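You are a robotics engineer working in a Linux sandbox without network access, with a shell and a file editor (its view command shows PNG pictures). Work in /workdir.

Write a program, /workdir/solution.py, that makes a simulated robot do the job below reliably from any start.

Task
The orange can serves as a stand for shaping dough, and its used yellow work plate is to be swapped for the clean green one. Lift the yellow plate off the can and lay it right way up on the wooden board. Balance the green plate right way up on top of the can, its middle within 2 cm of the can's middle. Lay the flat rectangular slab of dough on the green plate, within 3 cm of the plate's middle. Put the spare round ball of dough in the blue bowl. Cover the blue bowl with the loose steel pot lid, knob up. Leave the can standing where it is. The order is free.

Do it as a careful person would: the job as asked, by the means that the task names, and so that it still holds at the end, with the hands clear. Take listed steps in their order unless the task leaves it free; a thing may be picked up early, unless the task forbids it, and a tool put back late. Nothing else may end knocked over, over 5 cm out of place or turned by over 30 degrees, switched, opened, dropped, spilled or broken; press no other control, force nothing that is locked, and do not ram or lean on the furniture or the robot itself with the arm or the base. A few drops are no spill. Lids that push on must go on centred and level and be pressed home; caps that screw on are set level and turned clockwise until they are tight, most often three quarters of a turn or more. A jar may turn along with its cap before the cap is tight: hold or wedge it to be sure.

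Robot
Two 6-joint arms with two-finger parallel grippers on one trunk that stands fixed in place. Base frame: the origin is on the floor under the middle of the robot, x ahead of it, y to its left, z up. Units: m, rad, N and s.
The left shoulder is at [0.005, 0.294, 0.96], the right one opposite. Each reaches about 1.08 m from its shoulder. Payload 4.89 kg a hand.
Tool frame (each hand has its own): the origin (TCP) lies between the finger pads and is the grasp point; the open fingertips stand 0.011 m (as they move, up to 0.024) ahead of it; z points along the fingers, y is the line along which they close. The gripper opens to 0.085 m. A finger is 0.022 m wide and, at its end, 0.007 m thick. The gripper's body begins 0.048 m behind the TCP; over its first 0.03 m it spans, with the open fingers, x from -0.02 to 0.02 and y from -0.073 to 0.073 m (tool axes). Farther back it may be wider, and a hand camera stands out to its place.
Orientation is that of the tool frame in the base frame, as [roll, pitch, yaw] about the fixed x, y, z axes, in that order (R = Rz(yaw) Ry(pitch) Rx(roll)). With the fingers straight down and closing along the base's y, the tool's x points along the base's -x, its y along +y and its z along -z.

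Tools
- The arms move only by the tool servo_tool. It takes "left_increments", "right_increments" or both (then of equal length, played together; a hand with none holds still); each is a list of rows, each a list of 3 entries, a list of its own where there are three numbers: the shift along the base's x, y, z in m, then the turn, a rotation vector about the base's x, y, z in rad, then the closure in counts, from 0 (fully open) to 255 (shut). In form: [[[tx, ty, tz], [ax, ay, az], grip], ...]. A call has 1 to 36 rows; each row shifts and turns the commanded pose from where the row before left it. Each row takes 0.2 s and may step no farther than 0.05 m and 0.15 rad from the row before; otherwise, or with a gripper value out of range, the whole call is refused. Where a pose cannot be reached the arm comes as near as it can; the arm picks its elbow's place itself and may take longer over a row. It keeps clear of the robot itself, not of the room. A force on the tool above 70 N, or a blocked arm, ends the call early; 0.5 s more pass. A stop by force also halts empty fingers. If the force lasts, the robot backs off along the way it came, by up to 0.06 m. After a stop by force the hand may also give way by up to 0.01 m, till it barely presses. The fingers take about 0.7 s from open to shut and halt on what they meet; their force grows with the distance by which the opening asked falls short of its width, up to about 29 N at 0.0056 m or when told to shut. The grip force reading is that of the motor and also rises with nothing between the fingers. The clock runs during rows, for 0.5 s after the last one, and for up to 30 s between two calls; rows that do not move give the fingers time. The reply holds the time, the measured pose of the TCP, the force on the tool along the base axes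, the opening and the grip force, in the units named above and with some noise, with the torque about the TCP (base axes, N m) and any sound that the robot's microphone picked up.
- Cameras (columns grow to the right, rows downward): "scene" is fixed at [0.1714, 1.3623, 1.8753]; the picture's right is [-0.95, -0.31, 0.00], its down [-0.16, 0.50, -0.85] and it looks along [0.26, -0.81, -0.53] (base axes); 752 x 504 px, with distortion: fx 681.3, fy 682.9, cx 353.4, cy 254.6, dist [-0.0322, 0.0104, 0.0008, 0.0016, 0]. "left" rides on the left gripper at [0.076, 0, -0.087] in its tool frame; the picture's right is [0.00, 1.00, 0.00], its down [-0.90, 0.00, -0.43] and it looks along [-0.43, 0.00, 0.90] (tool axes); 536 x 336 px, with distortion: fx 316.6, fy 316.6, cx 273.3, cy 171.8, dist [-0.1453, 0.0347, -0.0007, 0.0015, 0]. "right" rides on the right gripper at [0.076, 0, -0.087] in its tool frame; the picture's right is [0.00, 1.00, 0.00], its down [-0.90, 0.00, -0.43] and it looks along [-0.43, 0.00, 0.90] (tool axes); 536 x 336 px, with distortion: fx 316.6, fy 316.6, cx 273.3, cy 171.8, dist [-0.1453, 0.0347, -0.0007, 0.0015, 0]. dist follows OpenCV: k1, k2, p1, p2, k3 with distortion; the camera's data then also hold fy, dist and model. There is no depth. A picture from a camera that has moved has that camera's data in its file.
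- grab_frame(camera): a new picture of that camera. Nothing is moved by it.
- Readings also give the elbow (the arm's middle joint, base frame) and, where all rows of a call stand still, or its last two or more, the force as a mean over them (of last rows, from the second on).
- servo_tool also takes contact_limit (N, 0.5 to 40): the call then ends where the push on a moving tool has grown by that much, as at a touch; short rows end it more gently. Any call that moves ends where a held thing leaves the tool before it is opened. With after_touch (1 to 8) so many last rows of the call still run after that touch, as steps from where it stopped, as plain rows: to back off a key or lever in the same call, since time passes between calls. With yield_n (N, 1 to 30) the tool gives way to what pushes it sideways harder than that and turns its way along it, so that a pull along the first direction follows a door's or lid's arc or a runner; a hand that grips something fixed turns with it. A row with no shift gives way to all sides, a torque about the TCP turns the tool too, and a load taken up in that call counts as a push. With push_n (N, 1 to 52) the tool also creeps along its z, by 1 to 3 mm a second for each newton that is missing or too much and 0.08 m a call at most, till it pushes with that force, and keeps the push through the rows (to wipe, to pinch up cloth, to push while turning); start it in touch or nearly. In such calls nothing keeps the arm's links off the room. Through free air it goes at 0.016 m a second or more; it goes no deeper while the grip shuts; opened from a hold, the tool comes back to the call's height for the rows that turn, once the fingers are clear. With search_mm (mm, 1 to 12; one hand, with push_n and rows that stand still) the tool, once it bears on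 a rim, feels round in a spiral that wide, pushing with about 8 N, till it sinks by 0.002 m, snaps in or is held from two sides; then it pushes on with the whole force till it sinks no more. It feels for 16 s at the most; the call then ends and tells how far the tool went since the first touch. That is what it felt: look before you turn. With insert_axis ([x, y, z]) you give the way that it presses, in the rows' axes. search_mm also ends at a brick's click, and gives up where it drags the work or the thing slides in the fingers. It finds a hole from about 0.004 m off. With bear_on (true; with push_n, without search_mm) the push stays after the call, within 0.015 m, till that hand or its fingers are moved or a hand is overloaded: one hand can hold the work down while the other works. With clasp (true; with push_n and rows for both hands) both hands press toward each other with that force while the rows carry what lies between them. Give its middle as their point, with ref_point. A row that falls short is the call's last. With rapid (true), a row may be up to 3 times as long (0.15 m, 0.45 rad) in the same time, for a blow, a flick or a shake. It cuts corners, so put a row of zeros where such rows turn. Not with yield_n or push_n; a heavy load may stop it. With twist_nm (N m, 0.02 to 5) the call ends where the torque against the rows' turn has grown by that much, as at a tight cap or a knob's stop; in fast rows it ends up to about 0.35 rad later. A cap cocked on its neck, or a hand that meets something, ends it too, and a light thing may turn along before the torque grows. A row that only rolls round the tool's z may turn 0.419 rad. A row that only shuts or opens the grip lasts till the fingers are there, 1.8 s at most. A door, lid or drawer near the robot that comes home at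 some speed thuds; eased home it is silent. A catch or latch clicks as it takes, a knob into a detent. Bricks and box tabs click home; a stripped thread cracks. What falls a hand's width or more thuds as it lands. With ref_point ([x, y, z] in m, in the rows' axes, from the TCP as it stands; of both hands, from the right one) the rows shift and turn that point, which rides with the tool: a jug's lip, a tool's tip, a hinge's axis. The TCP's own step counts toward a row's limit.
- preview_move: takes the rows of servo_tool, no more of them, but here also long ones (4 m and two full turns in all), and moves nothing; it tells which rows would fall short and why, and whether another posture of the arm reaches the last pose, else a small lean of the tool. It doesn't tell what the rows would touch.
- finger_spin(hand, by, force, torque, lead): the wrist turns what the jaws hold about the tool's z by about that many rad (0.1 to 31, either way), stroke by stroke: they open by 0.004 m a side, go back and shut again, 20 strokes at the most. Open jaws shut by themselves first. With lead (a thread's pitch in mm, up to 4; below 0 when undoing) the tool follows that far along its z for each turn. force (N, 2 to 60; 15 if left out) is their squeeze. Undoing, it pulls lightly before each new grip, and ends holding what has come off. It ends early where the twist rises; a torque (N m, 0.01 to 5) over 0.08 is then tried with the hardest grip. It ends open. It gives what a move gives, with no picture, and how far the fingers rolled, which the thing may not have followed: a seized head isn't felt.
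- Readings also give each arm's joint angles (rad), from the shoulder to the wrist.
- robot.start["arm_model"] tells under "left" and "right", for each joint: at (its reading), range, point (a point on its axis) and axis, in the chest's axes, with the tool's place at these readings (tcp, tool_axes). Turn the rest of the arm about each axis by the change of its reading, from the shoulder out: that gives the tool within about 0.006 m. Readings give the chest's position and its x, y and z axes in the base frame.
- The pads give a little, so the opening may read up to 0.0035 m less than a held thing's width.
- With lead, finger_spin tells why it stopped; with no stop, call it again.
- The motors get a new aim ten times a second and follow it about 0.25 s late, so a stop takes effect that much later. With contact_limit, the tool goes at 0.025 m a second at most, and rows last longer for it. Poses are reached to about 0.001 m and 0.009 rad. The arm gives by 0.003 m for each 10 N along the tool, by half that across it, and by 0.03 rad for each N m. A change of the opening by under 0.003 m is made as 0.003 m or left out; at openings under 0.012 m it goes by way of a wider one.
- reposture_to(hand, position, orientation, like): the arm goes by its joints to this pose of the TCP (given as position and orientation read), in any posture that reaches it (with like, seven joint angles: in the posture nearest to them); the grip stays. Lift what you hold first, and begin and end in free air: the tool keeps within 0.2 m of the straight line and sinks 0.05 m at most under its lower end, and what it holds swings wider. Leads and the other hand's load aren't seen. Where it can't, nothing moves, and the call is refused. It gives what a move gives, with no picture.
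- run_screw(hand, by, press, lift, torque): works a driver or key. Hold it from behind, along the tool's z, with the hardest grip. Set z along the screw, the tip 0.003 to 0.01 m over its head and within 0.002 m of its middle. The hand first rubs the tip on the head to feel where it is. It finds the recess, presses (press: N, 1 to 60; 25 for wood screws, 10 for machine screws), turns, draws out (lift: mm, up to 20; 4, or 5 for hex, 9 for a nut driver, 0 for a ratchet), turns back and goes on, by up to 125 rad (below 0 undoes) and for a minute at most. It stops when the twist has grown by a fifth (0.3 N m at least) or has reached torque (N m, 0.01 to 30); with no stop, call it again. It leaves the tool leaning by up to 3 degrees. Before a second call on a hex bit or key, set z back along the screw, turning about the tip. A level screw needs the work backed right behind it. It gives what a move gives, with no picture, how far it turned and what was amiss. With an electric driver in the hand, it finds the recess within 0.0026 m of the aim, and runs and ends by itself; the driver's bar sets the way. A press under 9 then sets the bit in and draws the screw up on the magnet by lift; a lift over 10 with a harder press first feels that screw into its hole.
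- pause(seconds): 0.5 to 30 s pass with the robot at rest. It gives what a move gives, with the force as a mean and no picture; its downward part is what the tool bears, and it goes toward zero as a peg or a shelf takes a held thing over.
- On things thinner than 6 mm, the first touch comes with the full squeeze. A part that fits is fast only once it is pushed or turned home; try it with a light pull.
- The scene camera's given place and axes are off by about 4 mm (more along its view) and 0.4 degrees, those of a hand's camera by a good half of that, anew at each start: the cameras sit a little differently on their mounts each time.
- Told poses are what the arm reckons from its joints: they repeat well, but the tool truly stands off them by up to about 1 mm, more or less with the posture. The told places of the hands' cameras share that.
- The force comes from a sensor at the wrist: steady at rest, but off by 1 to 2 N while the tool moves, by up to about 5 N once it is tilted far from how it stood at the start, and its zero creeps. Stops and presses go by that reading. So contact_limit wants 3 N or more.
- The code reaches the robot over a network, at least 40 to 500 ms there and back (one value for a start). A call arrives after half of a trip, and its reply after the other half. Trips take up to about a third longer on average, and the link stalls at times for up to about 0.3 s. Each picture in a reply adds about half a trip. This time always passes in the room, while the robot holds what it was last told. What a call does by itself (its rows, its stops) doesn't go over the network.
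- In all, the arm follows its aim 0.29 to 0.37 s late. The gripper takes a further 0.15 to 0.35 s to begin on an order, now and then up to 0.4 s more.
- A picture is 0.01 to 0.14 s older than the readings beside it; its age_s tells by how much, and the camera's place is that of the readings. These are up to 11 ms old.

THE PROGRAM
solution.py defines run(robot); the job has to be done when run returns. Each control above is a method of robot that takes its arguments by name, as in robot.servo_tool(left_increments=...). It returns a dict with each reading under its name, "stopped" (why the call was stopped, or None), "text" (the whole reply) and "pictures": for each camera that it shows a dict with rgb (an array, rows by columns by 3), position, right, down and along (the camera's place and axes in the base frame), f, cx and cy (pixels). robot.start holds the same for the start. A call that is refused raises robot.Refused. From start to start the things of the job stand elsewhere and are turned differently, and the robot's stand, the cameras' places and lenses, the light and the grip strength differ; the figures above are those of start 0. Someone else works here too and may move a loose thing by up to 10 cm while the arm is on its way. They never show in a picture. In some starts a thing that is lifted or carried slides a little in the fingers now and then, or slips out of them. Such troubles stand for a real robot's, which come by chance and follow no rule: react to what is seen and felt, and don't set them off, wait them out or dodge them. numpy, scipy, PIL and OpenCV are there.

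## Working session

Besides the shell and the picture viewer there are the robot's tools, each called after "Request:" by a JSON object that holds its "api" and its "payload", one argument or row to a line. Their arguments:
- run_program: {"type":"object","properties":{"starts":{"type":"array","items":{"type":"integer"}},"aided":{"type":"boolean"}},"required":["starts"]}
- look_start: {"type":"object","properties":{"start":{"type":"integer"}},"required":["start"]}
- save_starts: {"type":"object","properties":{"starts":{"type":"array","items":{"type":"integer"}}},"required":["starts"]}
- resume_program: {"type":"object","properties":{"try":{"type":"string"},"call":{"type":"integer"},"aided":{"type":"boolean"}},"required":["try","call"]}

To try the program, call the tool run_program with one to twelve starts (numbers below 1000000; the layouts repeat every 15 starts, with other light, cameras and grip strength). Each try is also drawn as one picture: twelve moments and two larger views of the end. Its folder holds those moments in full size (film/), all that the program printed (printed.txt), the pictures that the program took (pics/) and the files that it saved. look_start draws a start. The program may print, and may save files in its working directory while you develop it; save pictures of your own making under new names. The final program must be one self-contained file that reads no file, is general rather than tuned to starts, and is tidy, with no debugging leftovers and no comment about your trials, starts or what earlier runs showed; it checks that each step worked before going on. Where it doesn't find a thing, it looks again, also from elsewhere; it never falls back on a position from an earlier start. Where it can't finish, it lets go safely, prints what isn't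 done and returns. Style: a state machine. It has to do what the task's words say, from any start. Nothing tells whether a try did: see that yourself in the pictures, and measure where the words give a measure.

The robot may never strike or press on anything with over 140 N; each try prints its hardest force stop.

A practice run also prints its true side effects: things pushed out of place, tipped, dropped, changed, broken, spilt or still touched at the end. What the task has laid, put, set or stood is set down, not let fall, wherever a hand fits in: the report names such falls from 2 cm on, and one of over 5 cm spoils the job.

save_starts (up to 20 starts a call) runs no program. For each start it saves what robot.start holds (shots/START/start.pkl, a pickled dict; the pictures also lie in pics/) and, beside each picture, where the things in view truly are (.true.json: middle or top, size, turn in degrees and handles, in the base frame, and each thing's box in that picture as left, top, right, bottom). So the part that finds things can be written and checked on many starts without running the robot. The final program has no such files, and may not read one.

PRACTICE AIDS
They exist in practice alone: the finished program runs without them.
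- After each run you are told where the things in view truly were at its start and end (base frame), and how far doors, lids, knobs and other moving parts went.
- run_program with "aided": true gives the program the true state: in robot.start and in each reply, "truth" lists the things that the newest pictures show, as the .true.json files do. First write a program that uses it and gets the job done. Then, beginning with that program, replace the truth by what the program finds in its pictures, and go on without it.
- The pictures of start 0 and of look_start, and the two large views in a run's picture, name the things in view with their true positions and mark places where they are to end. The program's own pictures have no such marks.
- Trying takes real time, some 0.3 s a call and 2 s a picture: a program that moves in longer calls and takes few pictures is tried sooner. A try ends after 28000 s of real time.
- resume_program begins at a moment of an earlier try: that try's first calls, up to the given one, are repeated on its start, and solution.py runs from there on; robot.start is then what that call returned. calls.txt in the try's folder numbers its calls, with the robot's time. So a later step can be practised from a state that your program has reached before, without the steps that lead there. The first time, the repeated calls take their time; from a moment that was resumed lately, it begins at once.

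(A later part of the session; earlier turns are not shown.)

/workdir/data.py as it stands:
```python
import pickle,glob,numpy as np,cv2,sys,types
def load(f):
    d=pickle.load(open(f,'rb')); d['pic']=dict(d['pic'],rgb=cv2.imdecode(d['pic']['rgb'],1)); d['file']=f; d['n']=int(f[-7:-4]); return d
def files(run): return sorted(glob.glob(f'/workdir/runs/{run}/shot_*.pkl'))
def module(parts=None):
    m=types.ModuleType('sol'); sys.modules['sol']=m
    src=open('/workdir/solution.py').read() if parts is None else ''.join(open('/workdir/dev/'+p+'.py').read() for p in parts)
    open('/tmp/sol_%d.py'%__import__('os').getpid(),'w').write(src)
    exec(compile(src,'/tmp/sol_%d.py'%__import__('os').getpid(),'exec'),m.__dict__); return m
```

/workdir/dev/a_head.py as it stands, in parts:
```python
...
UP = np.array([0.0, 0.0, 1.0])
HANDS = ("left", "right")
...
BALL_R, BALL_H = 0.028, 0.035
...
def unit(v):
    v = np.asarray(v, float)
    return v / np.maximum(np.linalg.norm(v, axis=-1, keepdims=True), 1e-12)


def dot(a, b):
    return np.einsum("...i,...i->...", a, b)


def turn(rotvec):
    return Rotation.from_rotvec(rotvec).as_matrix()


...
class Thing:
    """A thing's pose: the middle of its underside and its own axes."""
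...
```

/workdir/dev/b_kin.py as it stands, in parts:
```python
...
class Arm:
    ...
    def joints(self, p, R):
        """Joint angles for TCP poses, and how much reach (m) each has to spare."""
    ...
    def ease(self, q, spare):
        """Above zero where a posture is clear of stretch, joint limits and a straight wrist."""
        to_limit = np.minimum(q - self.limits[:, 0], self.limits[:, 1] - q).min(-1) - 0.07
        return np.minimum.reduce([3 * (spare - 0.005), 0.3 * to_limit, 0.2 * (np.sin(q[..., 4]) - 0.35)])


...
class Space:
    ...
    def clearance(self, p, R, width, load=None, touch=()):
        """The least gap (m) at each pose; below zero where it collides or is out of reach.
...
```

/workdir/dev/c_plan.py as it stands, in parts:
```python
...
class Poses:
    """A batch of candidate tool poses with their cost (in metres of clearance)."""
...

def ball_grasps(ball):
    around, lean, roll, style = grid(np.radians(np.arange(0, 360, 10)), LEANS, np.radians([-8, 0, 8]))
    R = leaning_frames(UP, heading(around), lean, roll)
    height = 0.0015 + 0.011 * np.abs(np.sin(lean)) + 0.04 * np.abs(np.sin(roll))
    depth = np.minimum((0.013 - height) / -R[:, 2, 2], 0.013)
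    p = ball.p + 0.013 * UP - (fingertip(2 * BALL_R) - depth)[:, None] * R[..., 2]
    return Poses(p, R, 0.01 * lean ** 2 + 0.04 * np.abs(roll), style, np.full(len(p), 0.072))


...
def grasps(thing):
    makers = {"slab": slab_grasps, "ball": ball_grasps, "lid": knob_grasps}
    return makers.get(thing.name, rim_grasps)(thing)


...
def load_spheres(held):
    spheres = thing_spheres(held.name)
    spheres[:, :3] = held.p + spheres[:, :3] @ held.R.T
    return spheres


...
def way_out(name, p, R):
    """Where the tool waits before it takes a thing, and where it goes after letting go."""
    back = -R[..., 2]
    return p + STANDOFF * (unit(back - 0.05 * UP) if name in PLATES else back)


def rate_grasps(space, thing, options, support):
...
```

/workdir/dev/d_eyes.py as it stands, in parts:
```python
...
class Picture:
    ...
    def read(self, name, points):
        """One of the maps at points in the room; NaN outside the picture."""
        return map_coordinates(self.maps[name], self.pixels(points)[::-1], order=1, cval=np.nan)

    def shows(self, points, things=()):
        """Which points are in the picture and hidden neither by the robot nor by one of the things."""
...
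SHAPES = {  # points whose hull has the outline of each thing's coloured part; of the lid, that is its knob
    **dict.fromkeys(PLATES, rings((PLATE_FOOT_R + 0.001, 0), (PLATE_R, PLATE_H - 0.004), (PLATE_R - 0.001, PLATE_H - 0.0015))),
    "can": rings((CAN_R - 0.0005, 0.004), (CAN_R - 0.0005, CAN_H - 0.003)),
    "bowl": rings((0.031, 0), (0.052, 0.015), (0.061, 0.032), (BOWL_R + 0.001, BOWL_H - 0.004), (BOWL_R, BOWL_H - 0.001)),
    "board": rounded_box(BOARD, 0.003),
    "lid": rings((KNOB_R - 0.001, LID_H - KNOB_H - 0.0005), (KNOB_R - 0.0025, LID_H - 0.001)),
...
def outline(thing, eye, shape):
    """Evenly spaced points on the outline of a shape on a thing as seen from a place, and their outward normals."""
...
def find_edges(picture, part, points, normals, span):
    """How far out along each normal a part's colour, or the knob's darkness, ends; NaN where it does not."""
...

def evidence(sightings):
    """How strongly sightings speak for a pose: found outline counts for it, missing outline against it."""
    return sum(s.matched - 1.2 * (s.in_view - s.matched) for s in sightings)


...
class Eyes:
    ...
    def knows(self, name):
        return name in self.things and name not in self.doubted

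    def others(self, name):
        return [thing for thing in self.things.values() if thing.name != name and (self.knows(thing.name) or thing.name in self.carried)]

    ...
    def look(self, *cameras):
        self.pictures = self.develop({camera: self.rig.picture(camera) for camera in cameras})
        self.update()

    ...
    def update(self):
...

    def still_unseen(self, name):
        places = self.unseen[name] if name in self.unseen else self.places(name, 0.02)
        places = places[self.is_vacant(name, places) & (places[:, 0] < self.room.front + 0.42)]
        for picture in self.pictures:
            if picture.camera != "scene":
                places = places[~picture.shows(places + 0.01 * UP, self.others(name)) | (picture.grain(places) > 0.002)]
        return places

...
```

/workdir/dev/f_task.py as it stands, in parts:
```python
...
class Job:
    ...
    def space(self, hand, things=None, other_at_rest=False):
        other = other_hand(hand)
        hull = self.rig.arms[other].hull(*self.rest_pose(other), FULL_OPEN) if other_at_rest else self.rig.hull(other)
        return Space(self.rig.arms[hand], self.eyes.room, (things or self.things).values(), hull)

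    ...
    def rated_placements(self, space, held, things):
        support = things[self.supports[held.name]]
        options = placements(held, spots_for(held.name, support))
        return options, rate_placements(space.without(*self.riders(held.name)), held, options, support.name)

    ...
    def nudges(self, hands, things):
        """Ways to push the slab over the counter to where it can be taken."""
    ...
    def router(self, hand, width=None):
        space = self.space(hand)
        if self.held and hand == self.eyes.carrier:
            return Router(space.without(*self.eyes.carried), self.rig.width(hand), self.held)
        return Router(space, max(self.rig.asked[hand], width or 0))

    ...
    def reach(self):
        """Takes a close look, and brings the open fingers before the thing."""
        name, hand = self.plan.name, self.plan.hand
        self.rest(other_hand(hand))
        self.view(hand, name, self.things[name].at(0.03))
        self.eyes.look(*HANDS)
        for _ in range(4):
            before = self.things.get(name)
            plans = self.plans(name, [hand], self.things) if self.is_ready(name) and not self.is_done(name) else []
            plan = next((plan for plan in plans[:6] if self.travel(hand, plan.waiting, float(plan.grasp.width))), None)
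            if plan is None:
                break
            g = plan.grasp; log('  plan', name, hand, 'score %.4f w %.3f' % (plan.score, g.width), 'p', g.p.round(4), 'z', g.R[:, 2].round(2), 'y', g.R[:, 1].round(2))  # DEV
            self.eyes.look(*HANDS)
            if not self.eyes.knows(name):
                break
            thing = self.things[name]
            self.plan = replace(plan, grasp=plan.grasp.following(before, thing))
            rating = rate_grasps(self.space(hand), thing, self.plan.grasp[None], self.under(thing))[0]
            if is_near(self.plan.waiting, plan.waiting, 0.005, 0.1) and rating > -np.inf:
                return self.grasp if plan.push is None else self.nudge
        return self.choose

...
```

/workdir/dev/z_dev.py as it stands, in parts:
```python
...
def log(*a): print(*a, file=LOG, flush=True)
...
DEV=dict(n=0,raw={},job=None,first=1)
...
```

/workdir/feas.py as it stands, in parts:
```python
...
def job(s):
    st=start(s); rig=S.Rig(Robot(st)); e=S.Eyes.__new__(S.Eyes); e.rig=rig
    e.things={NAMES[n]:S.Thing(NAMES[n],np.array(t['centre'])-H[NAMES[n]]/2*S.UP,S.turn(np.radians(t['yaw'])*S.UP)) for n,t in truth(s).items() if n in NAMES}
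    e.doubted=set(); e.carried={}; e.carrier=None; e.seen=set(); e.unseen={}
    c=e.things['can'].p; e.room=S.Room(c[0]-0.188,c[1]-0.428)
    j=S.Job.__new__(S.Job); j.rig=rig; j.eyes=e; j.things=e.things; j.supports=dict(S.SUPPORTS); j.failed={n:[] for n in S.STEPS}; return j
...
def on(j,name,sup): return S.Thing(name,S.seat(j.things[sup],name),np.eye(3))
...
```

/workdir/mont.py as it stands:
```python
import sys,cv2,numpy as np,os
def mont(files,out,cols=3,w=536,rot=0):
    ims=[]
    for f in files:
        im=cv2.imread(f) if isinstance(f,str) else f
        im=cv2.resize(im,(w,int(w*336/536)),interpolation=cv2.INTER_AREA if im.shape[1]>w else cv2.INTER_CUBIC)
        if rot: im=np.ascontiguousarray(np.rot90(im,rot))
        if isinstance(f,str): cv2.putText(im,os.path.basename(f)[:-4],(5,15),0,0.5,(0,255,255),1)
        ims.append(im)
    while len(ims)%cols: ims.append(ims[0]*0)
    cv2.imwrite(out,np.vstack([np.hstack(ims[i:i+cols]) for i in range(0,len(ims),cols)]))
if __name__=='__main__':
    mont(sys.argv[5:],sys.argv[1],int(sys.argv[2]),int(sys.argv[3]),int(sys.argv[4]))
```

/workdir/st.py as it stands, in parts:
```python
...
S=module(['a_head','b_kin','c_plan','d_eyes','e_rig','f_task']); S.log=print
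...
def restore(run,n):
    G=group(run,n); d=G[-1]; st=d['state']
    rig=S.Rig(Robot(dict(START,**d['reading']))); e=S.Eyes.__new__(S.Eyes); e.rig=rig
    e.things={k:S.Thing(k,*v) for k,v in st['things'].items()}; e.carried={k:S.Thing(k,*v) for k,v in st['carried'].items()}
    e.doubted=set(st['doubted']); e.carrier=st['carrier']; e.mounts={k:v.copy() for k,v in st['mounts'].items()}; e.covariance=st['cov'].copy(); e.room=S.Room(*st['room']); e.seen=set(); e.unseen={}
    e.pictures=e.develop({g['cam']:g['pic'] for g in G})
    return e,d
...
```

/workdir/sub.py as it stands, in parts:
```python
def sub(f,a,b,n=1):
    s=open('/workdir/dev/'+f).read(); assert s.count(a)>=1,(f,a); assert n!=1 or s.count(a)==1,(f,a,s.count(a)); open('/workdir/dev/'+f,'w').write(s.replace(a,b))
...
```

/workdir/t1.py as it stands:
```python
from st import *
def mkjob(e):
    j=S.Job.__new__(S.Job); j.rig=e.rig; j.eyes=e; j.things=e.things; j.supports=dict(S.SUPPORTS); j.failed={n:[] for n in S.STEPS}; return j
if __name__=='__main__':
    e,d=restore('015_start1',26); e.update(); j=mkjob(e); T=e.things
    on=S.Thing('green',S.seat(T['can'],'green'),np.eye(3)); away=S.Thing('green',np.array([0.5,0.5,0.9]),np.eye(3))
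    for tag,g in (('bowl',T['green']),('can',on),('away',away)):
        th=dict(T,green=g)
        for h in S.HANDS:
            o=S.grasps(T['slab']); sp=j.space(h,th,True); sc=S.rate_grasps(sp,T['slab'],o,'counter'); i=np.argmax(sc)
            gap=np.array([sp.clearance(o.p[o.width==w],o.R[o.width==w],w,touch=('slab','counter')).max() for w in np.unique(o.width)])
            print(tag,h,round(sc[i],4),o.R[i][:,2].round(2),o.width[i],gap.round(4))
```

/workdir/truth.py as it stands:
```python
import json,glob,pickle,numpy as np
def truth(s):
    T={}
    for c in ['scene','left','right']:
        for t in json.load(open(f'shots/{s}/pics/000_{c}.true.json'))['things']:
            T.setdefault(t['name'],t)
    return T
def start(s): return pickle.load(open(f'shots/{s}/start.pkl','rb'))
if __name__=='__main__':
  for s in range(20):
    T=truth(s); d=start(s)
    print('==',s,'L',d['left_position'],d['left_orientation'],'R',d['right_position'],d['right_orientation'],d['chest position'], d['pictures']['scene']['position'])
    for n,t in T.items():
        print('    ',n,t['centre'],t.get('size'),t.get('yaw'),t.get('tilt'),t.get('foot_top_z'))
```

```bash
cd /workdir; for s in 208 204 209; do echo "== $s"; grep -n "plan \|found\|SETBACK\|nudged\|seek\|no route\|make_room\|put_aside\|squeeze\|hold ball" runs/033_start$s/log.txt | cut -c1-170; done
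```

```text
== 208
2:    found yellow [0.677 0.032 1.015]  1.55 [('s', 0.9, 1.0), ('r', 0.27, 0.28), ('l', 0.6, 0.67)]
3:    found green [ 0.65  -0.197  0.953]  2.22 [('s', 0.77, 0.9), ('r', 1.0, 1.0), ('l', 0.62, 0.62)]
4:    found can [0.679 0.033 0.9  ]  0.86 [('s', 0.28, 0.3), ('r', 0.23, 0.27), ('l', 0.4, 0.4)]
5:    found bowl [ 0.653 -0.195  0.9  ]  0.21 [('l', 0.23, 0.23)]
6:    found board [0.598 0.219 0.9  ]  2.53 [('s', 1.0, 1.0), ('r', 0.57, 0.6), ('l', 1.0, 1.0)]
7:    found lid [0.846 0.092 0.9  ]  1.38 [('s', 1.0, 1.0), ('l', 0.38, 0.38)]
8:    found ball [ 0.857 -0.073  0.9  ]  1.64 [('s', 1.0, 1.0), ('r', 0.72, 0.78)]
18:    found slab [ 0.697 -0.333  0.9  ]  0.98 [('r', 0.92, 0.92)]
21:  plan yellow left score 0.0110 w 0.026 p [0.588  0.0383 1.0391] z [ 0.92 -0.08 -0.39] y [ 0.39 -0.03  0.92]
57:  plan green right score 0.0087 w 0.026 p [ 0.5716 -0.2488  0.977 ] z [ 0.78  0.48 -0.39] y [0.33 0.2  0.92]
90:  plan slab left score -0.0013 w 0.085 p [ 0.694  -0.3315  0.9191] z [ 0.12 -0.36 -0.92] y [ 0.94  0.34 -0.01]
95:    squeeze 0.0712 0.0715 2.0
124:    found yellow [0.6   0.21  0.911] adrift 0.48 [('r', 0.9, 1.0)]
127:  plan ball left score 0.0032 w 0.072 p [ 0.855  -0.0769  0.9235] z [ 0.26 -0.   -0.97] y [-0. -1.  0.]
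132:    squeeze 0.0504 0.0513 2.6
136:  hold ball [-0.0098  0.0011  0.0278] tilt 17.5 seen True w 0.0508 ff 1.2
141:  hold ball [-0.0098  0.0011  0.0278] tilt 17.4 seen False w 0.0504 ff 0.1
142:SETBACK in carry: the ball has slipped out
145:  hold ball [-0.0098  0.0011  0.0278] seen False w 0.0504 ff 0.0
156:  plan ball left score 0.0029 w 0.072 p [ 0.8342 -0.0738  0.9235] z [ 0.09 -0.24 -0.97] y [-0.94 -0.34  0.  ]
161:    squeeze 0.0504 0.0513 1.8
162:    squeeze 0.0484 0.0495 2.7
166:  hold ball [-0.0019  0.0015  0.0227] tilt 2.4 seen True w 0.0495 ff 1.6
172:  hold ball [-0.0004  0.002   0.0223] tilt 1.5 seen True w 0.0495 ff 2.0
174:  hold ball [0.0002 0.002  0.0222] tilt 3.2 seen True w 0.0495 ff 2.3
176:  hold ball [0.0006 0.002  0.0232] tilt 7.9 seen True w 0.0495 ff 2.5
178:  hold ball [0.0011 0.0023 0.0247] tilt 7.5 seen True w 0.0495 ff 2.9
180:  hold ball [0.0007 0.002  0.0243] tilt 5.4 seen True w 0.0495 ff 2.2
185:  hold ball [0.0008 0.0023 0.0249] tilt 5.1 seen True w 0.0495 ff 2.4
187:    found slab [0.69  0.037 1.02 ] adrift 0.66 [('r', 0.98, 1.0)]
198:  plan lid left score 0.0147 w 0.055 p [0.8432 0.0918 0.9496] z [ 0.11 -0.06 -0.99] y [-0.45 -0.9  -0.  ]
201:STATE seek ('lid', 'left') 414.0
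202:  seek lid [0.845 0.091 0.9  ]
204:    found lid [0.823 0.153 0.9  ]  1.73 [('l', 1.0, 1.0), ('s', 0.73, 0.73)]
212:  plan lid left score 0.0143 w 0.055 p [0.8207 0.1562 0.9488] z [ 0.17 -0.2  -0.97] y [-0.77 -0.64 -0.  ]
== 204
2:    found yellow [ 0.685 -0.073  1.015]  1.66 [('s', 1.0, 1.0), ('r', 0.35, 0.37), ('l', 0.35, 0.37)]
3:    found green [ 0.647 -0.298  0.953]  2.3 [('s', 1.0, 1.0), ('r', 0.98, 1.0), ('l', 0.33, 0.33)]
4:    found can [ 0.677 -0.069  0.9  ]  0.42 [('l', 0.28, 0.32)]
5:    found bowl [ 0.647 -0.292  0.9  ]  0.24 [('l', 0.3, 0.35)]
6:    found board [0.661 0.15  0.9  ]  1.97 [('s', 1.0, 1.0), ('l', 0.9, 0.9)]
7:    found lid [ 0.844 -0.011  0.9  ]  1.28 [('s', 1.0, 1.0), ('l', 0.3, 0.32)]
8:    found ball [ 0.855 -0.177  0.9  ]  1.6 [('s', 1.0, 1.0), ('r', 0.82, 1.0)]
9:    found slab [ 0.73  -0.173  0.9  ]  1.37 [('s', 0.5, 0.5), ('r', 0.72, 0.72)]
21:  plan yellow left score 0.0110 w 0.026 p [ 0.5884 -0.0506  1.0392] z [ 0.9  -0.19 -0.39] y [ 0.38 -0.08  0.92]
51:  plan slab right score 0.0140 w 0.070 p [ 0.7368 -0.1747  0.9266] z [-0.39  0.01 -0.92] y [0.02 1.   0.  ]
56:    squeeze 0.0445 0.0452 2.0
83:  plan green right score 0.0069 w 0.026 p [ 0.5759 -0.3514  0.9754] z [ 0.76  0.52 -0.38] y [0.32 0.21 0.92]
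114:  plan ball left score -0.0002 w 0.072 p [ 0.8546 -0.1674  0.9298] z [ 0.13 -0.5  -0.86] y [-0.89 -0.43  0.12]
119:    squeeze 0.0504 0.0511 2.0
120:    squeeze 0.0491 0.0504 2.3
124:  hold ball [-0.0112  0.0018  0.0383] tilt 4.9 seen True w 0.0491 ff 0.0
129:  hold ball [-0.0112  0.0018  0.0383] tilt 4.4 seen False w 0.0491 ff 0.0
130:SETBACK in carry: the ball has slipped out
133:  hold ball [-0.0112  0.0018  0.0383] seen False w 0.0491 ff 0.1
137:    found ball [ 0.856 -0.178  0.9  ]  2.18 [('l', 0.25, 0.25), ('r', 1.0, 1.0), ('s', 0.97, 1.0)]
145:  plan ball right score -0.0013 w 0.072 p [ 0.858  -0.1774  0.9212] z [ 0. -0. -1.] y [ 0.94 -0.34  0.  ]
150:    squeeze 0.0504 0.0511 1.6
151:    squeeze 0.048 0.0491 2.6
155:  hold ball [0.0011 0.0018 0.0222] tilt 1.9 seen True w 0.0491 ff 2.0
161:  hold ball [0.002  0.0046 0.0217] tilt 2.2 seen True w 0.0491 ff 2.0
163:  hold ball [0.0021 0.0045 0.0224] tilt 4.5 seen True w 0.0491 ff 2.0
165:  hold ball [0.0024 0.0047 0.0226] tilt 4.1 seen True w 0.0491 ff 1.9
167:  hold ball [0.0027 0.0046 0.0222] tilt 2.6 seen True w 0.0491 ff 1.8
172:  hold ball [0.0022 0.0059 0.0229] tilt 1.0 seen True w 0.0491 ff 2.1
181:  plan lid right score 0.0147 w 0.055 p [ 0.8444 -0.0095  0.9495] z [ 0.12 -0.05 -0.99] y [-0.37 -0.93  0.  ]
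196:STATE put_aside ('lid', 'right') 409.0
216:  plan lid right score 0.0147 w 0.055 p [ 0.803  -0.2343  0.9492] z [ 0.02 -0.13 -0.99] y [-0.99 -0.15  0.  ]
== 209
2:    found yellow [ 0.681 -0.018  1.015]  1.6 [('s', 0.92, 1.0), ('r', 0.37, 0.37), ('l', 0.42, 0.42)]
3:    found green [ 0.649 -0.252  0.953]  1.69 [('s', 0.53, 0.57), ('r', 0.83, 0.88), ('l', 0.47, 0.5)]
4:    found can [ 0.676 -0.021  0.9  ]  0.72 [('s', 0.43, 0.48), ('r', 0.25, 0.45), ('l', 0.4, 0.45)]
5:    found board [0.595 0.183 0.9  ]  1.95 [('s', 1.0, 1.0), ('l', 0.87, 0.87)]
6:    found lid [0.843 0.037 0.9  ]  0.67 [('s', 0.85, 1.0)]
7:    found ball [ 0.854 -0.125  0.9  ]  1.5 [('s', 1.0, 1.0), ('r', 0.62, 0.72)]
8:    found slab [ 0.775 -0.155  0.9  ]  0.73 [('s', 0.67, 0.77), ('r', 0.27, 0.33)]
12:    found bowl [ 0.648 -0.246  0.9  ]  0.54 [('l', 0.28, 0.28)]
21:  plan yellow left score 0.0137 w 0.026 p [ 0.5906 -0.0245  1.038 ] z [ 0.92  0.04 -0.39] y [-0.39 -0.01 -0.92]
52:  plan green right score 0.0054 w 0.026 p [ 0.5693 -0.3012  0.9782] z [ 0.78  0.49 -0.39] y [0.33 0.21 0.92]
67:    found ball [ 0.863 -0.129  0.9  ]  0.47 [('l', 0.53, 0.55)]
70:    found slab [ 0.782 -0.156  0.9  ]  0.78 [('r', 0.9, 1.0)]
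88:  plan slab right score 0.0116 w 0.070 p [ 0.7799 -0.1554  0.924 ] z [-0.01  0.   -1.  ] y [-0.03 -1.   -0.  ]
93:    squeeze 0.0445 0.0452 1.8
119:  plan ball left score 0.0034 w 0.072 p [ 0.8522 -0.1272  0.9239] z [ 0.38 -0.   -0.92] y [-0. -1.  0.]
124:    squeeze 0.0504 0.0512 2.2
128:  hold ball [-0.0069 -0.001   0.0273] tilt 0.9 seen True w 0.0508 ff 1.6
134:  hold ball [-0.0069 -0.001   0.0273] tilt 0.9 seen False w 0.05 ff 0.0
135:SETBACK in carry: the ball has slipped out
138:  hold ball [-0.0069 -0.001   0.0273] seen False w 0.05 ff 0.0
149:  plan ball left score 0.0016 w 0.072 p [ 0.8389 -0.1254  0.9235] z [ 0.13 -0.22 -0.97] y [-0.87 -0.5   0.  ]
154:    squeeze 0.0504 0.0512 1.9
155:    squeeze 0.0485 0.0496 2.6
159:  hold ball [-0.0038  0.0011  0.0249] tilt 2.0 seen True w 0.0496 ff 1.5
164:  hold ball [-0.0028  0.0004  0.0243] tilt 2.6 seen True w 0.0496 ff 2.5
166:  hold ball [-0.0021 -0.0005  0.0229] tilt 1.7 seen True w 0.0496 ff 1.9
168:  hold ball [-0.0008  0.      0.0231] tilt 0.8 seen True w 0.0496 ff 1.8
173:  hold ball [-0.0003  0.0003  0.0229] tilt 0.8 seen True w 0.0492 ff 2.8
182:  plan lid left score 0.0117 w 0.055 p [0.8418 0.0487 0.9461] z [ 0.21 -0.57 -0.79] y [-0.94 -0.35  0.  ]
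```

```bash
cd /workdir; cat > tmp1.py <<'E'
from feas import *
j=job(13); T=j.things; T['yellow']=on(j,'yellow','board'); T['green']=on(j,'green','can')
print(j.eyes.room, {n:t.p.round(3) for n,t in T.items()})
for x in (0.694,0.72,0.745,0.77,0.79):
    T['slab']=S.Thing('slab',np.array([x,-0.336,0.9]),S.turn(np.radians(19)*S.UP))
    o=S.grasps(T['slab'])
    for h in S.HANDS:
        sp=j.space(h,T,True); sc=S.rate_grasps(sp,T['slab'],o,'counter')
        q,spare=sp.arm.joints(o.p,o.R); ease=sp.arm.ease(q,spare)
        out=[]
        for w in np.unique(o.width):
            m=o.width==w; g=sp.clearance(o.p[m],o.R[m],w,touch=('slab','counter')); i=np.argmax(g)
            out.append((round(float(w),3),round(float(g[i]),4),o.R[m][i][:,2].round(2).tolist(),round(float(ease[m][i]),3)))
        print(x,h,round(sc.max(),4),out[-1], out[0][:2])
    print('  nudges',len(j.nudges(S.HANDS,T)))
E
python3 tmp1.py; grep -n "room" runs/033_start208/log.txt
```

```text
Room(front=np.float64(0.49200000000000005), wall=np.float64(-0.398)) {'yellow': array([0.597, 0.214, 0.916]), 'board': array([0.597, 0.214, 0.9  ]), 'green': array([0.68 , 0.03 , 1.014]), 'can': array([0.68, 0.03, 0.9 ]), 'slab': array([ 0.694, -0.335,  0.9  ]), 'ball': array([ 0.857, -0.077,  0.9  ]), 'bowl': array([ 0.65 , -0.2  ,  0.901]), 'lid': array([0.845, 0.09 , 0.9  ])}
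0.694 left -0.0003 (0.085, 0.0158, [0.12, -0.36, -0.92], 0.03) (0.061, -0.0003)
0.694 right -inf (0.085, -0.0045, [0.23, -0.67, -0.71], 0.073) (0.061, -0.0001)
  nudges 2
0.72 left -inf (0.085, -0.0018, [0.16, -0.47, -0.87], 0.04) (0.061, -0.0191)
0.72 right -inf (0.085, -0.0056, [0.23, -0.67, -0.71], 0.073) (0.061, -0.0008)
  nudges 1
0.745 left -inf (0.085, -0.0041, [0.16, -0.47, -0.87], 0.004) (0.061, -0.0549)
0.745 right -inf (0.085, -0.0138, [0.23, -0.67, -0.71], 0.073) (0.061, -0.0025)
  nudges 0
0.77 left -inf (0.085, -0.0062, [0.2, -0.58, -0.79], -0.006) (0.061, -0.0968)
0.77 right -inf (0.085, -0.0091, [0.26, -0.75, -0.61], 0.054) (0.061, -0.0001)
  nudges 0
0.79 left -inf (0.085, -0.0041, [0.23, -0.67, -0.71], -0.004) (0.061, -0.1313)
0.79 right -inf (0.085, 0.0023, [0.26, -0.75, -0.61], 0.053) (0.061, -0.0001)
  nudges 0
13:  room Room(front=0.4940000000000002, wall=-0.3939999999999997)
```

```bash
cd /workdir; sed -n 176,250p runs/033_start204/log.txt | cut -c1-170
```

```text
STATE reach ('lid', 'right') 366.1
    rrt 0
  travel right [ 0.799 -0.05   1.081] legs [(13, 0.014), (79, 0.0212), (23, 0.0261)]
  look 94 lr 0.1s yel:1+ gre:2+ can:1+ bow:1+ boa:1+ lid:1+ bal:2+ sla:1+
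  travel right [ 0.839 -0.007  0.999] legs [(173, 0.0195), (18, 0.0206)]
  plan lid right score 0.0147 w 0.055 p [ 0.8444 -0.0095  0.9495] z [ 0.12 -0.05 -0.99] y [-0.37 -0.93  0.  ]
  look 96 lr 0.1s yel:1+ gre:2+ can:1+ bow:2+ boa:1+ lid:1+ bal:2. sla:1+
STATE grasp ('lid', 'right') 395.6
  at grasp err [ 0.0003 -0.0002  0.0001] None
  look 98 lr 0.1s yel:1+ gre:2+ can:1+ bow:2+ boa:1+ lid:1+ bal:2. sla:1+
    closed 0.0376 20.1
STATE lift ('lid', 'right') 403.9
  lift [-0.009 -0.004  0.   ] [-0.0035  0.0015]
  look 100 lr 0.1s yel:1+ gre:2+ can:1+ bow:2+ boa:1+ lid:1+h(3) bal:2. sla:1+
  hold lid [-0.0031 -0.0003  0.0497] tilt 2.9 seen True w 0.0376 ff 20.3
  lift [-0.009 -0.004  0.   ] [0.0005 0.0051]
  look 102 lr 0.1s yel:1+ gre:2+ can:1+ bow:2+ boa:1+ lid:1+h(3) bal:2. sla:1+
  hold lid [-0.0025 -0.0003  0.049 ] tilt 3.8 seen True w 0.0376 ff 20.1
STATE choose ('lid', 'right') 409.0
STATE carry ('lid', 'right') 409.0
STATE put_aside ('lid', 'right') 409.0
    rrt 71
  travel right [ 0.802 -0.236  0.974] legs [(11, 0.0071), (12, 0.013), (5, 0.015), (6, 0.0152), (10, 0.0176), (8, 0.0122), (22, 0.0159), (43, 0.0501), (24, 0.0154), (8, 0
  look 104 lr 0.1s yel:1+ gre:2+ can:1+ bow:2+ boa:1+ lid:1+h(3) bal:2. sla:1+
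  hold lid [-0.0027 -0.001   0.0493] tilt 4.2 seen True w 0.0376 ff 19.3
  look 106 lr 0.2s yel:1+ gre:2+ can:1+ bow:2+ boa:1+ lid:1+h(3) bal:2. sla:2+
  hold lid [-0.0023 -0.0003  0.0498] tilt 3.8 seen True w 0.0376 ff 19.6
  look 108 lr 0.2s yel:1+ gre:2+ can:1+ bow:2+ boa:1+ lid:1+h(3) bal:2+ sla:1+
  hold lid [-0.003   0.0004  0.0497] tilt 2.8 seen True w 0.0376 ff 19.8
  look 110 lr 0.2s yel:1+ gre:2+ can:1+ bow:2+ boa:1+ lid:1+h(0) bal:1+ sla:1+
  hold lid [-0.0034 -0.0009  0.0504] tilt 0.6 seen True w 0.0376 ff 20.3
  look 112 lr 0.2s yel:1+ gre:2+ can:1+ bow:2+ boa:1+ lid:1+h(1) bal:2+ sla:1+
  hold lid [-0.0029 -0.0007  0.0507] tilt 1.0 seen True w 0.0376 ff 20.0
STATE release ('lid', 'right') 445.2
  look 114 lr 0.1s yel:1+ gre:2+ can:1+ bow:2+ boa:1+ lid:1+ bal:2. sla:1+
STATE choose ('lid', 'right') 449.0
STATE reach ('lid', 'right') 449.0
  travel right [ 0.773 -0.21   1.088] legs [(10, 0.0142), (13, 0.0158), (10, 0.0246)]
  look 116 lr 0.2s yel:1+ gre:2+ can:1+ bow:2+ boa:1+ lid:1+ bal:1+ sla:1+
  travel right [ 0.802 -0.228  0.999] legs [(17, 0.0161), (12, 0.0193)]
  plan lid right score 0.0147 w 0.055 p [ 0.803  -0.2343  0.9492] z [ 0.02 -0.13 -0.99] y [-0.99 -0.15  0.  ]
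  look 118 lr 0.1s yel:1+ gre:2+ can:1+ bow:2+ boa:1+ lid:1+ bal:1. sla:1+
STATE grasp ('lid', 'right') 460.3
  at grasp err [ 0.0006 -0.0002 -0.0007] None
  look 120 lr 0.1s yel:1+ gre:2+ can:1+ bow:2+ boa:1+ lid:1+ bal:1. sla:1+
    closed 0.0376 19.7
STATE lift ('lid', 'right') 469.4
  lift [0. 0. 0.] [0.0192 0.0192]
  look 122 lr 0.1s yel:1+ gre:2+ can:1+ bow:2+ boa:1+ lid:0+h(0) bal:1+ sla:1+
  hold lid [-0.005  -0.0008  0.0487] tilt 0.7 seen True w 0.0376 ff 19.9
STATE choose ('lid', 'right') 471.4
STATE carry ('lid', 'right') 471.4
    rrt 0
  travel right [ 0.649 -0.303  1.037] legs [(10, 0.013), (19, 0.014), (24, 0.0234), (21, 0.0125), (4, 0.0102)]
  look 124 lr 0.1s yel:1+ gre:2+ can:1+ bow:2+ boa:1+ lid:2+h(1) bal:1+ sla:1+
  hold lid [-0.0054 -0.001   0.0497] tilt 1.1 seen True w 0.0376 ff 20.1
  look 126 lr 0.1s yel:1+ gre:2+ can:1+ bow:2+ boa:1+ lid:1+h(1) bal:1. sla:1+
  hold lid [-0.0052 -0.0005  0.0493] tilt 0.2 seen True w 0.0376 ff 19.4
  look 128 lr 0.2s yel:1+ gre:2+ can:1+ bow:2+ boa:1+ lid:1+h(1) bal:1. sla:1+
  hold lid [-0.0052 -0.      0.0491] tilt 0.8 seen True w 0.0376 ff 19.9
  place score 0.0100 p [ 0.6501 -0.3024  1.0128] z [ 0.1  -0.07 -0.99]
STATE set_down ('lid', 'right') 485.3
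  down err [-0.0007  0.0003 -0.0031] F [0.7, 0.1, -1.1] w 0.0376 stopped in row 9 (right hand): the force on the tool changed by as much as was asked; the commanded pose 
  look 130 lr 0.1s yel:1+ gre:2+ can:1+ bow:2. boa:1+ lid:1+h(0) bal:1. sla:1+
  hold lid [-0.0046 -0.0003  0.0487] tilt 0.6 seen True w 0.0376 ff 19.6
STATE release ('lid', 'right') 490.6
  look 132 lr 0.1s yel:1+ gre:2+ can:1+ bow:2. boa:1+ lid:3+ bal:1. sla:1+
STATE choose ('lid', 'right') 495.6
STATE finish ('lid', 'right') 495.6
  travel right [ 0.349 -0.223  1.271] legs [(112, 0.0141)]
  look 135 lrs 0.2s yel:1+ gre:1+ can:1+ bow:2+ boa:1+ lid:2+ bal:1. sla:0+
END yellow [0.6609 0.1503 0.9267] yaw 40 tilt 0
END green [ 0.6815 -0.0693  1.0273] yaw 13 tilt 1
END can [ 0.6808 -0.0698  0.9575] yaw -2 tilt 1
END bowl [ 0.6509 -0.3026  0.932 ] yaw 2 tilt 1
```

```bash
cd /workdir; cat tmp2.py; echo ------; cat tmp5.py; echo -----; cat st.py; echo ----; cat sub.py
```

```text
"""matched share of the ball's outline in the bowl, and on the counter"""
from st import *
import re,glob
S.log=lambda *a:None
for run in sorted(glob.glob('runs/021_start*')+glob.glob('runs/016_start[1346]')):
    L=open(run+'/log.txt').read().split('\n'); run=run[5:]
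    i=next((k for k,l in enumerate(L) if l.startswith("STATE release ('ball'")),None)
    j=next((k for k,l in enumerate(L) if l.startswith("STATE reach ('ball'")),None)
    if i is None: continue
    o=run
    for k0,cnt in ((j,2),(i,2)):
        for n in [int(l.split()[1]) for l in L[k0:] if l.startswith('  look')][:cnt]:
            e,d=restore(run,n); e.update(); t=e.things['ball']
            s=max(e.sightings(t,S.JITTER),key=lambda s:s.in_view**2/s.picture.grain(t.p))
            o+='  %d:%s%.2f/%.2f e%.0f'%(n,'+' if 'ball' in e.seen else '?',s.matched,s.in_view,1e3*np.linalg.norm(t.at(S.BALL_H/2)-d['truth']['ball']['centre']))
        o+=' |'
    print(o)
------
import pickle,numpy as np
V=pickle.load(open('ballviews.pkl','rb'))
def basis(P,n,yaw):
    a=np.arctan2(P[:,1],P[:,0])-yaw; rad=(P[:,:2]*n[:,:2]).sum(1)/0.028; r=np.hypot(P[:,0],P[:,1])/0.028
    return np.column_stack([f(k*a)*rad for k in (2,3,4) for f in (np.cos,np.sin)]+[f(k*a)*r*n[:,2] for k in (1,2) for f in (np.cos,np.sin)])
def free(n,X):
    N=np.column_stack([n,np.ones(len(n))]); return X-N@np.linalg.lstsq(N,X,rcond=1e-2)[0]
for use in ([0,1,2,3,4,5,6,7,8,9],[0,1,2,3,6,7],[2,3,6,7]):
    A=np.vstack([free(n,basis(P,n,y))[:,use] for _,_,P,n,o,y,_ in V]); b=np.concatenate([free(n,o) for _,_,P,n,o,y,_ in V])
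    c=np.linalg.lstsq(A,b,rcond=None)[0]; print(use,(c*1e3).round(2),'rms %.2f -> %.2f'%(1e3*b.std(),1e3*(b-A@c).std()))
    Y=np.radians(np.arange(-180,180,10))
    for kind in (0,1):
        print('  ',kind,[int(round(np.degrees(Y[np.argmin([np.abs(free(n,o-basis(P,n,y+k)[:,use]@c)).mean() for k in Y])]))) for r,kk,P,n,o,y,el in V if kk==kind])
print([int(v[6]) for v in V if v[1]==0])
-----
"""restore Eyes from a dev shot and redo the look.  python3 st.py out run:n:name[:cams] ..."""
import sys,pickle,numpy as np,cv2
from data import *
from mont import mont
S=module(['a_head','b_kin','c_plan','d_eyes','e_rig','f_task']); S.log=print
H={'yellow':S.PLATE_H,'green':S.PLATE_H,'can':S.CAN_H,'bowl':S.BOWL_H,'lid':S.LID_H,'board':S.BOARD[2],'slab':S.SLAB[2],'ball':S.BALL_H}
START=pickle.load(open('/workdir/shots/0/start.pkl','rb'))
class Robot:
    Refused=RuntimeError
    def __init__(s,st): s.start=st
def group(run,n):
    """the shots of the look that ends with shot n"""
    G=[load(f'/workdir/runs/{run}/shot_{n:03d}.pkl')]
    while n>1:
        n-=1; d=load(f'/workdir/runs/{run}/shot_{n:03d}.pkl')
        if d['reading']['time']!=G[0]['reading']['time'] or d['cam'] in [g['cam'] for g in G] or not np.array_equal(d['state']['cov'],G[0]['state']['cov']): break
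        G.insert(0,d)
    return G
def restore(run,n):
    G=group(run,n); d=G[-1]; st=d['state']
    rig=S.Rig(Robot(dict(START,**d['reading']))); e=S.Eyes.__new__(S.Eyes); e.rig=rig
    e.things={k:S.Thing(k,*v) for k,v in st['things'].items()}; e.carried={k:S.Thing(k,*v) for k,v in st['carried'].items()}
    e.doubted=set(st['doubted']); e.carrier=st['carrier']; e.mounts={k:v.copy() for k,v in st['mounts'].items()}; e.covariance=st['cov'].copy(); e.room=S.Room(*st['room']); e.seen=set(); e.unseen={}
    e.pictures=e.develop({g['cam']:g['pic'] for g in G})
    return e,d
def true(d,name):
    t=d['truth'][name]; return S.Thing(name,np.array(t['centre'])-H[name]/2*S.UP,S.turn(np.radians(t['yaw'])*S.UP))
def draw(pic,e,name,scale=1.25):
    im=np.ascontiguousarray(pic.shot['rgb'][...,::-1]); m=pic.maps[name]>0.5
    if name!='lid': im[m&~cv2.erode(m.astype('u1'),np.ones((3,3))).astype(bool)]=(255,0,255)
    im=cv2.resize(im,None,fx=scale,fy=scale)
    for t in e.things.values():
        P,n=S.outline(t,pic.eye,S.squashed(e.carried[t.name],e.rig.width(e.carrier)) if t.name in e.carried else S.SHAPES[t.name]); sh=pic.shows(P,e.others(t.name)); out=S.find_edges(pic,t.name,P,n,0.003)
        if t.name!=name: P,sh,out=P[::3],sh[::3],out[::3]
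        for u,v,s,o in zip(*pic.pixels(P),sh,out):
            cv2.circle(im,(int((u+.5)*scale),int((v+.5)*scale)),1+(t.name==name),((0,255,0) if np.isfinite(o) else (0,0,255)) if s else (255,128,0),-1)
    return im
if __name__=='__main__':
    ims=[]
    for a in sys.argv[2:]:
        run,n,name,cams=(a.split(':')+['lrs'])[:4]; e,d=restore(run,int(n)); e.update(); t=e.things.get(name)
        if t: print(a,'err',((t.at(H[name]/2)-d['truth'][name]['centre'])*1e3).round(1),'tilt %.0f'%np.degrees(t.tilt),d['truth'][name]['tilt'],'seen',name in e.seen,'doubted',e.doubted,[(s.picture.camera[0],round(s.matched,2),round(float(s.in_view),2)) for s in e.sightings(t,S.JITTER)])
        for pic in e.pictures:
            if pic.camera[0] in cams:
                im=draw(pic,e,name); cv2.putText(im,a[4:],(5,15),0,0.6,(0,255,255),2); ims.append(im)
    mont(ims,sys.argv[1],2,670)
----
def sub(f,a,b,n=1):
    s=open('/workdir/dev/'+f).read(); assert s.count(a)>=1,(f,a); assert n!=1 or s.count(a)==1,(f,a,s.count(a)); open('/workdir/dev/'+f,'w').write(s.replace(a,b))
def between(f,a,b,new):
    s=open('/workdir/dev/'+f).read(); i=s.index(a); j=s.index(b,i); open('/workdir/dev/'+f,'w').write(s[:i]+new+s[j:])
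A,B,C,D,E,F,Z='a_head.py','b_kin.py','c_plan.py','d_eyes.py','e_rig.py','f_task.py','z_dev.py'
```

```bash
cd /workdir; cat > tmp1.py <<'E'
from t1 import *
e,d=restore('033_start204',102); e.update(); j=mkjob(e); T=e.things
print(j.held.p.round(4), j.held.R[:,2].round(3))
sp=j.router('right').space
o,sc=j.rated_placements(sp,j.held,T); print(np.sort(sc)[::-1][:6])
held=j.held; load=S.load_spheres(held)
g0=sp.clearance(o.p,o.R,0.052,load,touch=('bowl','counter')); print(g0.round(3))
g1=sp.clearance(o.p+0.03*S.UP,o.R,0.052,load,touch=('bowl',)); print(g1.round(3))
g2=sp.clearance(S.way_out('lid',o.p,o.R),o.R,0.052,None,touch=('bowl',)); print(g2.round(3))
print(e.room, {n:t.p.round(3) for n,t in T.items()})
E
python3 tmp1.py
```

```text
[-0.0025 -0.0003  0.049 ] [ 0.055  0.009 -0.998]
[-inf -inf -inf -inf -inf -inf]
[-0.041 -0.    -0.003 -0.005 -0.006 -0.008 -0.009 -0.01  -0.011 -0.012
 -0.013 -0.013 -0.014 -0.014 -0.014 -0.013 -0.013 -0.014 -0.016 -0.018
 -0.019 -0.021 -0.022 -0.023 -0.024 -0.025 -0.025 -0.025 -0.025 -0.024
 -0.024 -0.023 -0.021 -0.02  -0.018 -0.017 -0.015 -0.013 -0.012 -0.01
 -0.008 -0.007 -0.005 -0.003 -0.002 -0.001  0.    -0.014]
[-0.041 -0.    -0.003 -0.005 -0.006 -0.008 -0.009 -0.01  -0.011 -0.012
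 -0.013 -0.013 -0.014 -0.014 -0.014 -0.013 -0.013 -0.014 -0.016 -0.018
 -0.019 -0.021 -0.022 -0.023 -0.024 -0.025 -0.025 -0.025 -0.025 -0.024
 -0.024 -0.023 -0.021 -0.02  -0.018 -0.017 -0.015 -0.013 -0.012 -0.01
 -0.008 -0.007 -0.005 -0.003 -0.002 -0.001  0.    -0.014]
[-0.041 -0.    -0.003 -0.005 -0.007 -0.009 -0.01  -0.012 -0.013 -0.014
 -0.015 -0.015 -0.016 -0.016 -0.016 -0.016 -0.015 -0.015 -0.017 -0.019
 -0.021 -0.023 -0.024 -0.026 -0.027 -0.027 -0.028 -0.028 -0.028 -0.027
 -0.026 -0.025 -0.023 -0.021 -0.02  -0.018 -0.016 -0.014 -0.011 -0.009
 -0.007 -0.005 -0.004 -0.002 -0.     0.001  0.003 -0.013]
Room(front=0.4920000000000002, wall=-0.4959999999999998) {'yellow': array([0.661, 0.151, 0.915]), 'green': array([ 0.681, -0.068,  1.016]), 'can': array([ 0.68 , -0.069,  0.9  ]), 'bowl': array([ 0.65 , -0.302,  0.901]), 'board': array([0.661, 0.15 , 0.899]), 'lid': array([ 0.829, -0.018,  0.936]), 'ball': array([ 0.651, -0.314,  0.907]), 'slab': array([ 0.681, -0.068,  1.024])}
```

```bash
cd /workdir; cat > tmp1.py <<'E'
from sub import *
sub(D,'''def evidence(sightings):''','''def ball_yaw(picture, ball, others):
    """The heading of the lopsided ball's thin side, by the bulges of its outline; None where too little shows."""
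    points, normals = outline(ball, picture.eye, SHAPES["ball"])
    out = find_edges(picture, "ball", points, normals, 0.006)
    found = np.isfinite(out) & picture.shows(points, others)
    if found.mean() < 0.7:
        return None
    radial, normals, out = (points[found] - ball.p) * [1, 1, 0] / BALL_R, normals[found], out[found]
    yaws = np.radians(np.arange(0, 360, 10))
    around = np.arctan2(radial[:, 1], radial[:, 0]) - yaws[:, None]
    wider = 0.0012 * np.cos(3 * around + 4.1)
    higher = 0.0037 * np.cos(around + 2.5) + 0.0019 * np.cos(2 * around + 2.95)
    misses = out - wider * dot(radial, normals) - higher * np.linalg.norm(radial, axis=1) * normals[:, 2]
    shared = np.column_stack([normals, np.ones(len(out))])
    misses -= misses @ shared @ np.linalg.pinv(shared, 0.01)
    return yaws[np.argmin(np.abs(misses).mean(1))]


def evidence(sightings):''')
sub(D,'''    def still_unseen(self, name):''','''    def orient_ball(self, camera):
        ball, picture = self.things["ball"], next(picture for picture in self.pictures if picture.camera == camera)
        yaw = ball_yaw(picture, ball, self.others("ball"))
        log('  ball yaw', yaw and np.degrees(yaw).round())  # DEV
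        if yaw is not None:
            self.things["ball"] = replace(ball, R=turn(yaw * UP))

    def still_unseen(self, name):''')
sub(F,'''        self.eyes.look(*HANDS)
        for _ in range(4):
            before = self.things.get(name)''','''        self.eyes.look(*HANDS)
        if name == "ball" and self.eyes.knows(name):
            self.eyes.orient_ball(hand)
        for _ in range(4):
            before = self.things.get(name)''')
sub(C,'''def ball_grasps(ball):
''','''def ball_grasps(ball):
    """Pinches low on the ball, best across its own x, since it slides out over its thin side."""
''')
sub(C,'''    return Poses(p, R, 0.01 * lean ** 2 + 0.04 * np.abs(roll), style, np.full(len(p), 0.072))''','''    cost = 0.01 * lean ** 2 + 0.04 * np.abs(roll) + 0.006 * np.cos(around - ball.yaw) ** 4
    return Poses(p, R, cost, style, np.full(len(p), 0.072))''')
E
python3 tmp1.py
cat > tmp2.py <<'E'
from st import *
import glob
S.log=lambda *a:None
for run in sorted(glob.glob('runs/03[13]_start*')+glob.glob('runs/030_start*')):
    try: L=open(run+'/log.txt').read().split('\n')
    except: continue
    run=run[5:]; o=run
    for k0,l in enumerate(L):
        if not l.startswith("STATE reach ('ball'"): continue
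        hand=l.split("'")[3]
        n=next(int(l.split()[1]) for l in L[k0:] if l.startswith('  look'))
        e,d=restore(run,n); e.update(); pic=next(p for p in e.pictures if p.camera==hand); b=e.things['ball']
        y=S.ball_yaw(pic,b,e.others('ball')); el=np.degrees(np.arcsin(S.unit(pic.eye-b.p)[2]))
        tr=d['truth']['ball']
        o+=' | %s el%.0f est %s true %.0f tilt %s'%(hand[0],el,None if y is None else round(np.degrees(y)),(tr['yaw']+191)%360,tr['tilt'])
    print(o)
E
python3 tmp2.py
```

```text
030_start10
030_start105
030_start107
030_start13
030_start4
030_start7
030_start8
030_start9
031_start13 | l el86 est 220 true 100 tilt 13 | l el86 est None true 86 tilt 13
031_start17 | r el85 est 100 true 100 tilt 13
031_start20 | l el85 est 100 true 100 tilt 13
031_start26 | l el85 est 100 true 100 tilt 13 | l el85 est 200 true 81 tilt 13
031_start31 | l el85 est 220 true 100 tilt 13 | l el85 est 200 true 84 tilt 13
031_start33 | l el72 est 100 true 100 tilt 13
031_start36 | l el57 est 100 true 100 tilt 13
031_start39 | l el72 est 100 true 100 tilt 13
031_start7 | r el85 est 100 true 100 tilt 13
031_start8 | r el86 est 220 true 100 tilt 13
033_start203 | r el86 est 220 true 100 tilt 13
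033_start204 | l el72 est 100 true 100 tilt 13 | r el86 est 100 true 102 tilt 13
033_start208 | l el85 est 220 true 100 tilt 13 | l el86 est 200 true 84 tilt 13
033_start209 | l el72 est 100 true 100 tilt 13 | l el84 est 90 true 86 tilt 13
```

```bash
cd /workdir; cat > tmp2.py <<'E'
from st import *
import glob
S.log=lambda *a:None
V=[]
for run in sorted(glob.glob('runs/02[1-9]_start*')+glob.glob('runs/03[0-3]_start*')):
    try: L=open(run+'/log.txt').read().split('\n')
    except: continue
    run=run[5:]
    for k0,l in enumerate(L):
        if not l.startswith("STATE reach ('ball'"): continue
        hand=l.split("'")[3]
        ns=[int(l.split()[1]) for l in L[k0:] if l.startswith('  look')][:2]
        for kind,n in enumerate(ns):
            try: e,d=restore(run,n); e.update()
            except Exception as x: continue
            b=e.things['ball']; tr=d['truth'].get('ball')
            if not tr or tr['tilt']>30 or abs(b.p[2]-0.9)>0.004: continue
            for pic in e.pictures:
                P,nn=S.outline(b,pic.eye,S.SHAPES['ball']); out=S.find_edges(pic,'ball',P,nn,0.006); f=np.isfinite(out)&pic.shows(P,e.others('ball'))
                V.append(dict(run=run,k0=k0,kind=kind,own=pic.camera==hand,P=(P-b.p)[f],n=nn[f],o=out[f],yaw=np.radians(tr['yaw']+191),el=np.degrees(np.arcsin(S.unit(pic.eye-b.p)[2])),far=np.linalg.norm(pic.eye-b.p)))
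pickle.dump(V,open('ballviews2.pkl','wb')); print(len(V))
E
python3 tmp2.py
cat > tmp5.py <<'E'
import pickle,numpy as np
V=pickle.load(open('ballviews2.pkl','rb'))
def basis(v,yaw):
    P,n=v['P'],v['n']
    a=np.arctan2(P[:,1],P[:,0])-yaw; rad=(P[:,:2]*n[:,:2]).sum(1)/0.028; r=np.hypot(P[:,0],P[:,1])/0.028
    return np.column_stack([f(k*a)*rad for k in (2,3,4) for f in (np.cos,np.sin)]+[f(k*a)*r*n[:,2] for k in (1,2,3) for f in (np.cos,np.sin)])
def free(n,X):
    N=np.column_stack([n,np.ones(len(n))]); return X-N@np.linalg.lstsq(N,X,rcond=1e-2)[0]
G=[v for v in V if len(v['o'])>=42]
for kind in (0,1):
  for own in (True,False):
    W=[v for v in V if v['kind']==kind and v['own']==own]; print(kind,own,len(W),np.mean([len(v['o'])>=42 for v in W]).round(2),np.percentile([v['el'] for v in W],[10,50,90]).round(),np.median([v['far'] for v in W]).round(2))
Y=np.radians(np.arange(-180,180,10))
for use in (list(range(12)),[0,1,2,3,6,7,8,9],[0,1,2,3,6,7],[2,3,6,7,8,9]):
    A=np.vstack([free(v['n'],basis(v,v['yaw']))[:,use] for v in G]); b=np.concatenate([free(v['n'],v['o']) for v in G])
    c=np.linalg.lstsq(A,b,rcond=None)[0]; print(use,(c*1e3).round(2),'rms %.2f -> %.2f'%(1e3*b.std(),1e3*(b-A@c).std()))
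    for v in G: v['m']=np.array([np.abs(free(v['n'],v['o']-basis(v,v['yaw']+k)[:,use]@c)).mean() for k in Y]); v['ok']=abs(Y[np.argmin(v['m'])])<0.45
    for kind in (0,1):
        for own in (True,False):
            for lo,hi in ((0,60),(60,80),(80,91)):
                W=[v['ok'] for v in G if v['kind']==kind and v['own']==own and lo<v['el']<=hi]
                if W: print('    ',kind,own,lo,'%d/%d'%(sum(W),len(W)),end='')
    print()
    keys={(v['run'],v['k0']) for v in G if v['kind']==0}
    print('    both', np.mean([abs(Y[np.argmin(sum(v['m'] for v in G if (v['run'],v['k0'])==k and v['kind']==0))])<0.45 for k in keys]),len(keys))
E
python3 tmp5.py
```

```text
Traceback (most recent call last):
  File "/workdir/tmp2.py", line 16, in <module>
    b=e.things['ball']; tr=d['truth'].get('ball')
      ~~~~~~~~^^^^^^^^
KeyError: 'ball'
Traceback (most recent call last):
  File "/workdir/tmp5.py", line 2, in <module>
    V=pickle.load(open('ballviews2.pkl','rb'))
                  ~~~~^^^^^^^^^^^^^^^^^^^^^^^
FileNotFoundError: [Errno 2] No such file or directory: 'ballviews2.pkl'
```

```bash
cd /workdir; sed -i "s/b=e.things\['ball'\]; tr/b=e.things.get('ball'); tr/; s/if not tr or tr/if not b or not tr or tr/" tmp2.py; python3 tmp2.py; python3 tmp5.py
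```

```text
124
0 True 31 0.97 [72. 85. 86.] 0.29
0 False 31 0.71 [25. 32. 34.] 0.75
1 True 31 1.0 [57. 79. 86.] 0.18
1 False 31 0.71 [25. 32. 34.] 0.75
[0, 1, 2, 3, 4, 5, 6, 7, 8, 9, 10, 11] [ 0.19  0.2  -0.73  1.01  0.07 -0.02 -3.66 -0.8  -2.31 -0.04  0.21 -0.33] rms 1.46 -> 0.68
     0 True 0 1/1     0 True 60 2/6     0 True 80 22/23     0 False 0 22/22     1 True 0 8/8     1 True 60 10/14     1 True 80 7/9     1 False 0 22/22
    both 1.0 31
[0, 1, 2, 3, 6, 7, 8, 9] [ 0.2   0.22 -0.7   0.97 -3.68 -0.58 -2.33 -0.09] rms 1.46 -> 0.69
     0 True 0 1/1     0 True 60 2/6     0 True 80 21/23     0 False 0 22/22     1 True 0 8/8     1 True 60 11/14     1 True 80 7/9     1 False 0 22/22
    both 1.0 31
[0, 1, 2, 3, 6, 7] [-0.08  0.22 -0.71  1.34 -3.66 -0.12] rms 1.46 -> 0.80
     0 True 0 1/1     0 True 60 1/6     0 True 80 22/23     0 False 0 22/22     1 True 0 8/8     1 True 60 6/14     1 True 80 6/9     1 False 0 22/22
    both 1.0 31
[2, 3, 6, 7, 8, 9] [-0.73  1.   -3.97 -0.17 -2.15  0.09] rms 1.46 -> 0.70
     0 True 0 1/1     0 True 60 2/6     0 True 80 14/23     0 False 0 22/22     1 True 0 8/8     1 True 60 5/14     1 True 80 3/9     1 False 0 22/22
    both 0.9032258064516129 31
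```

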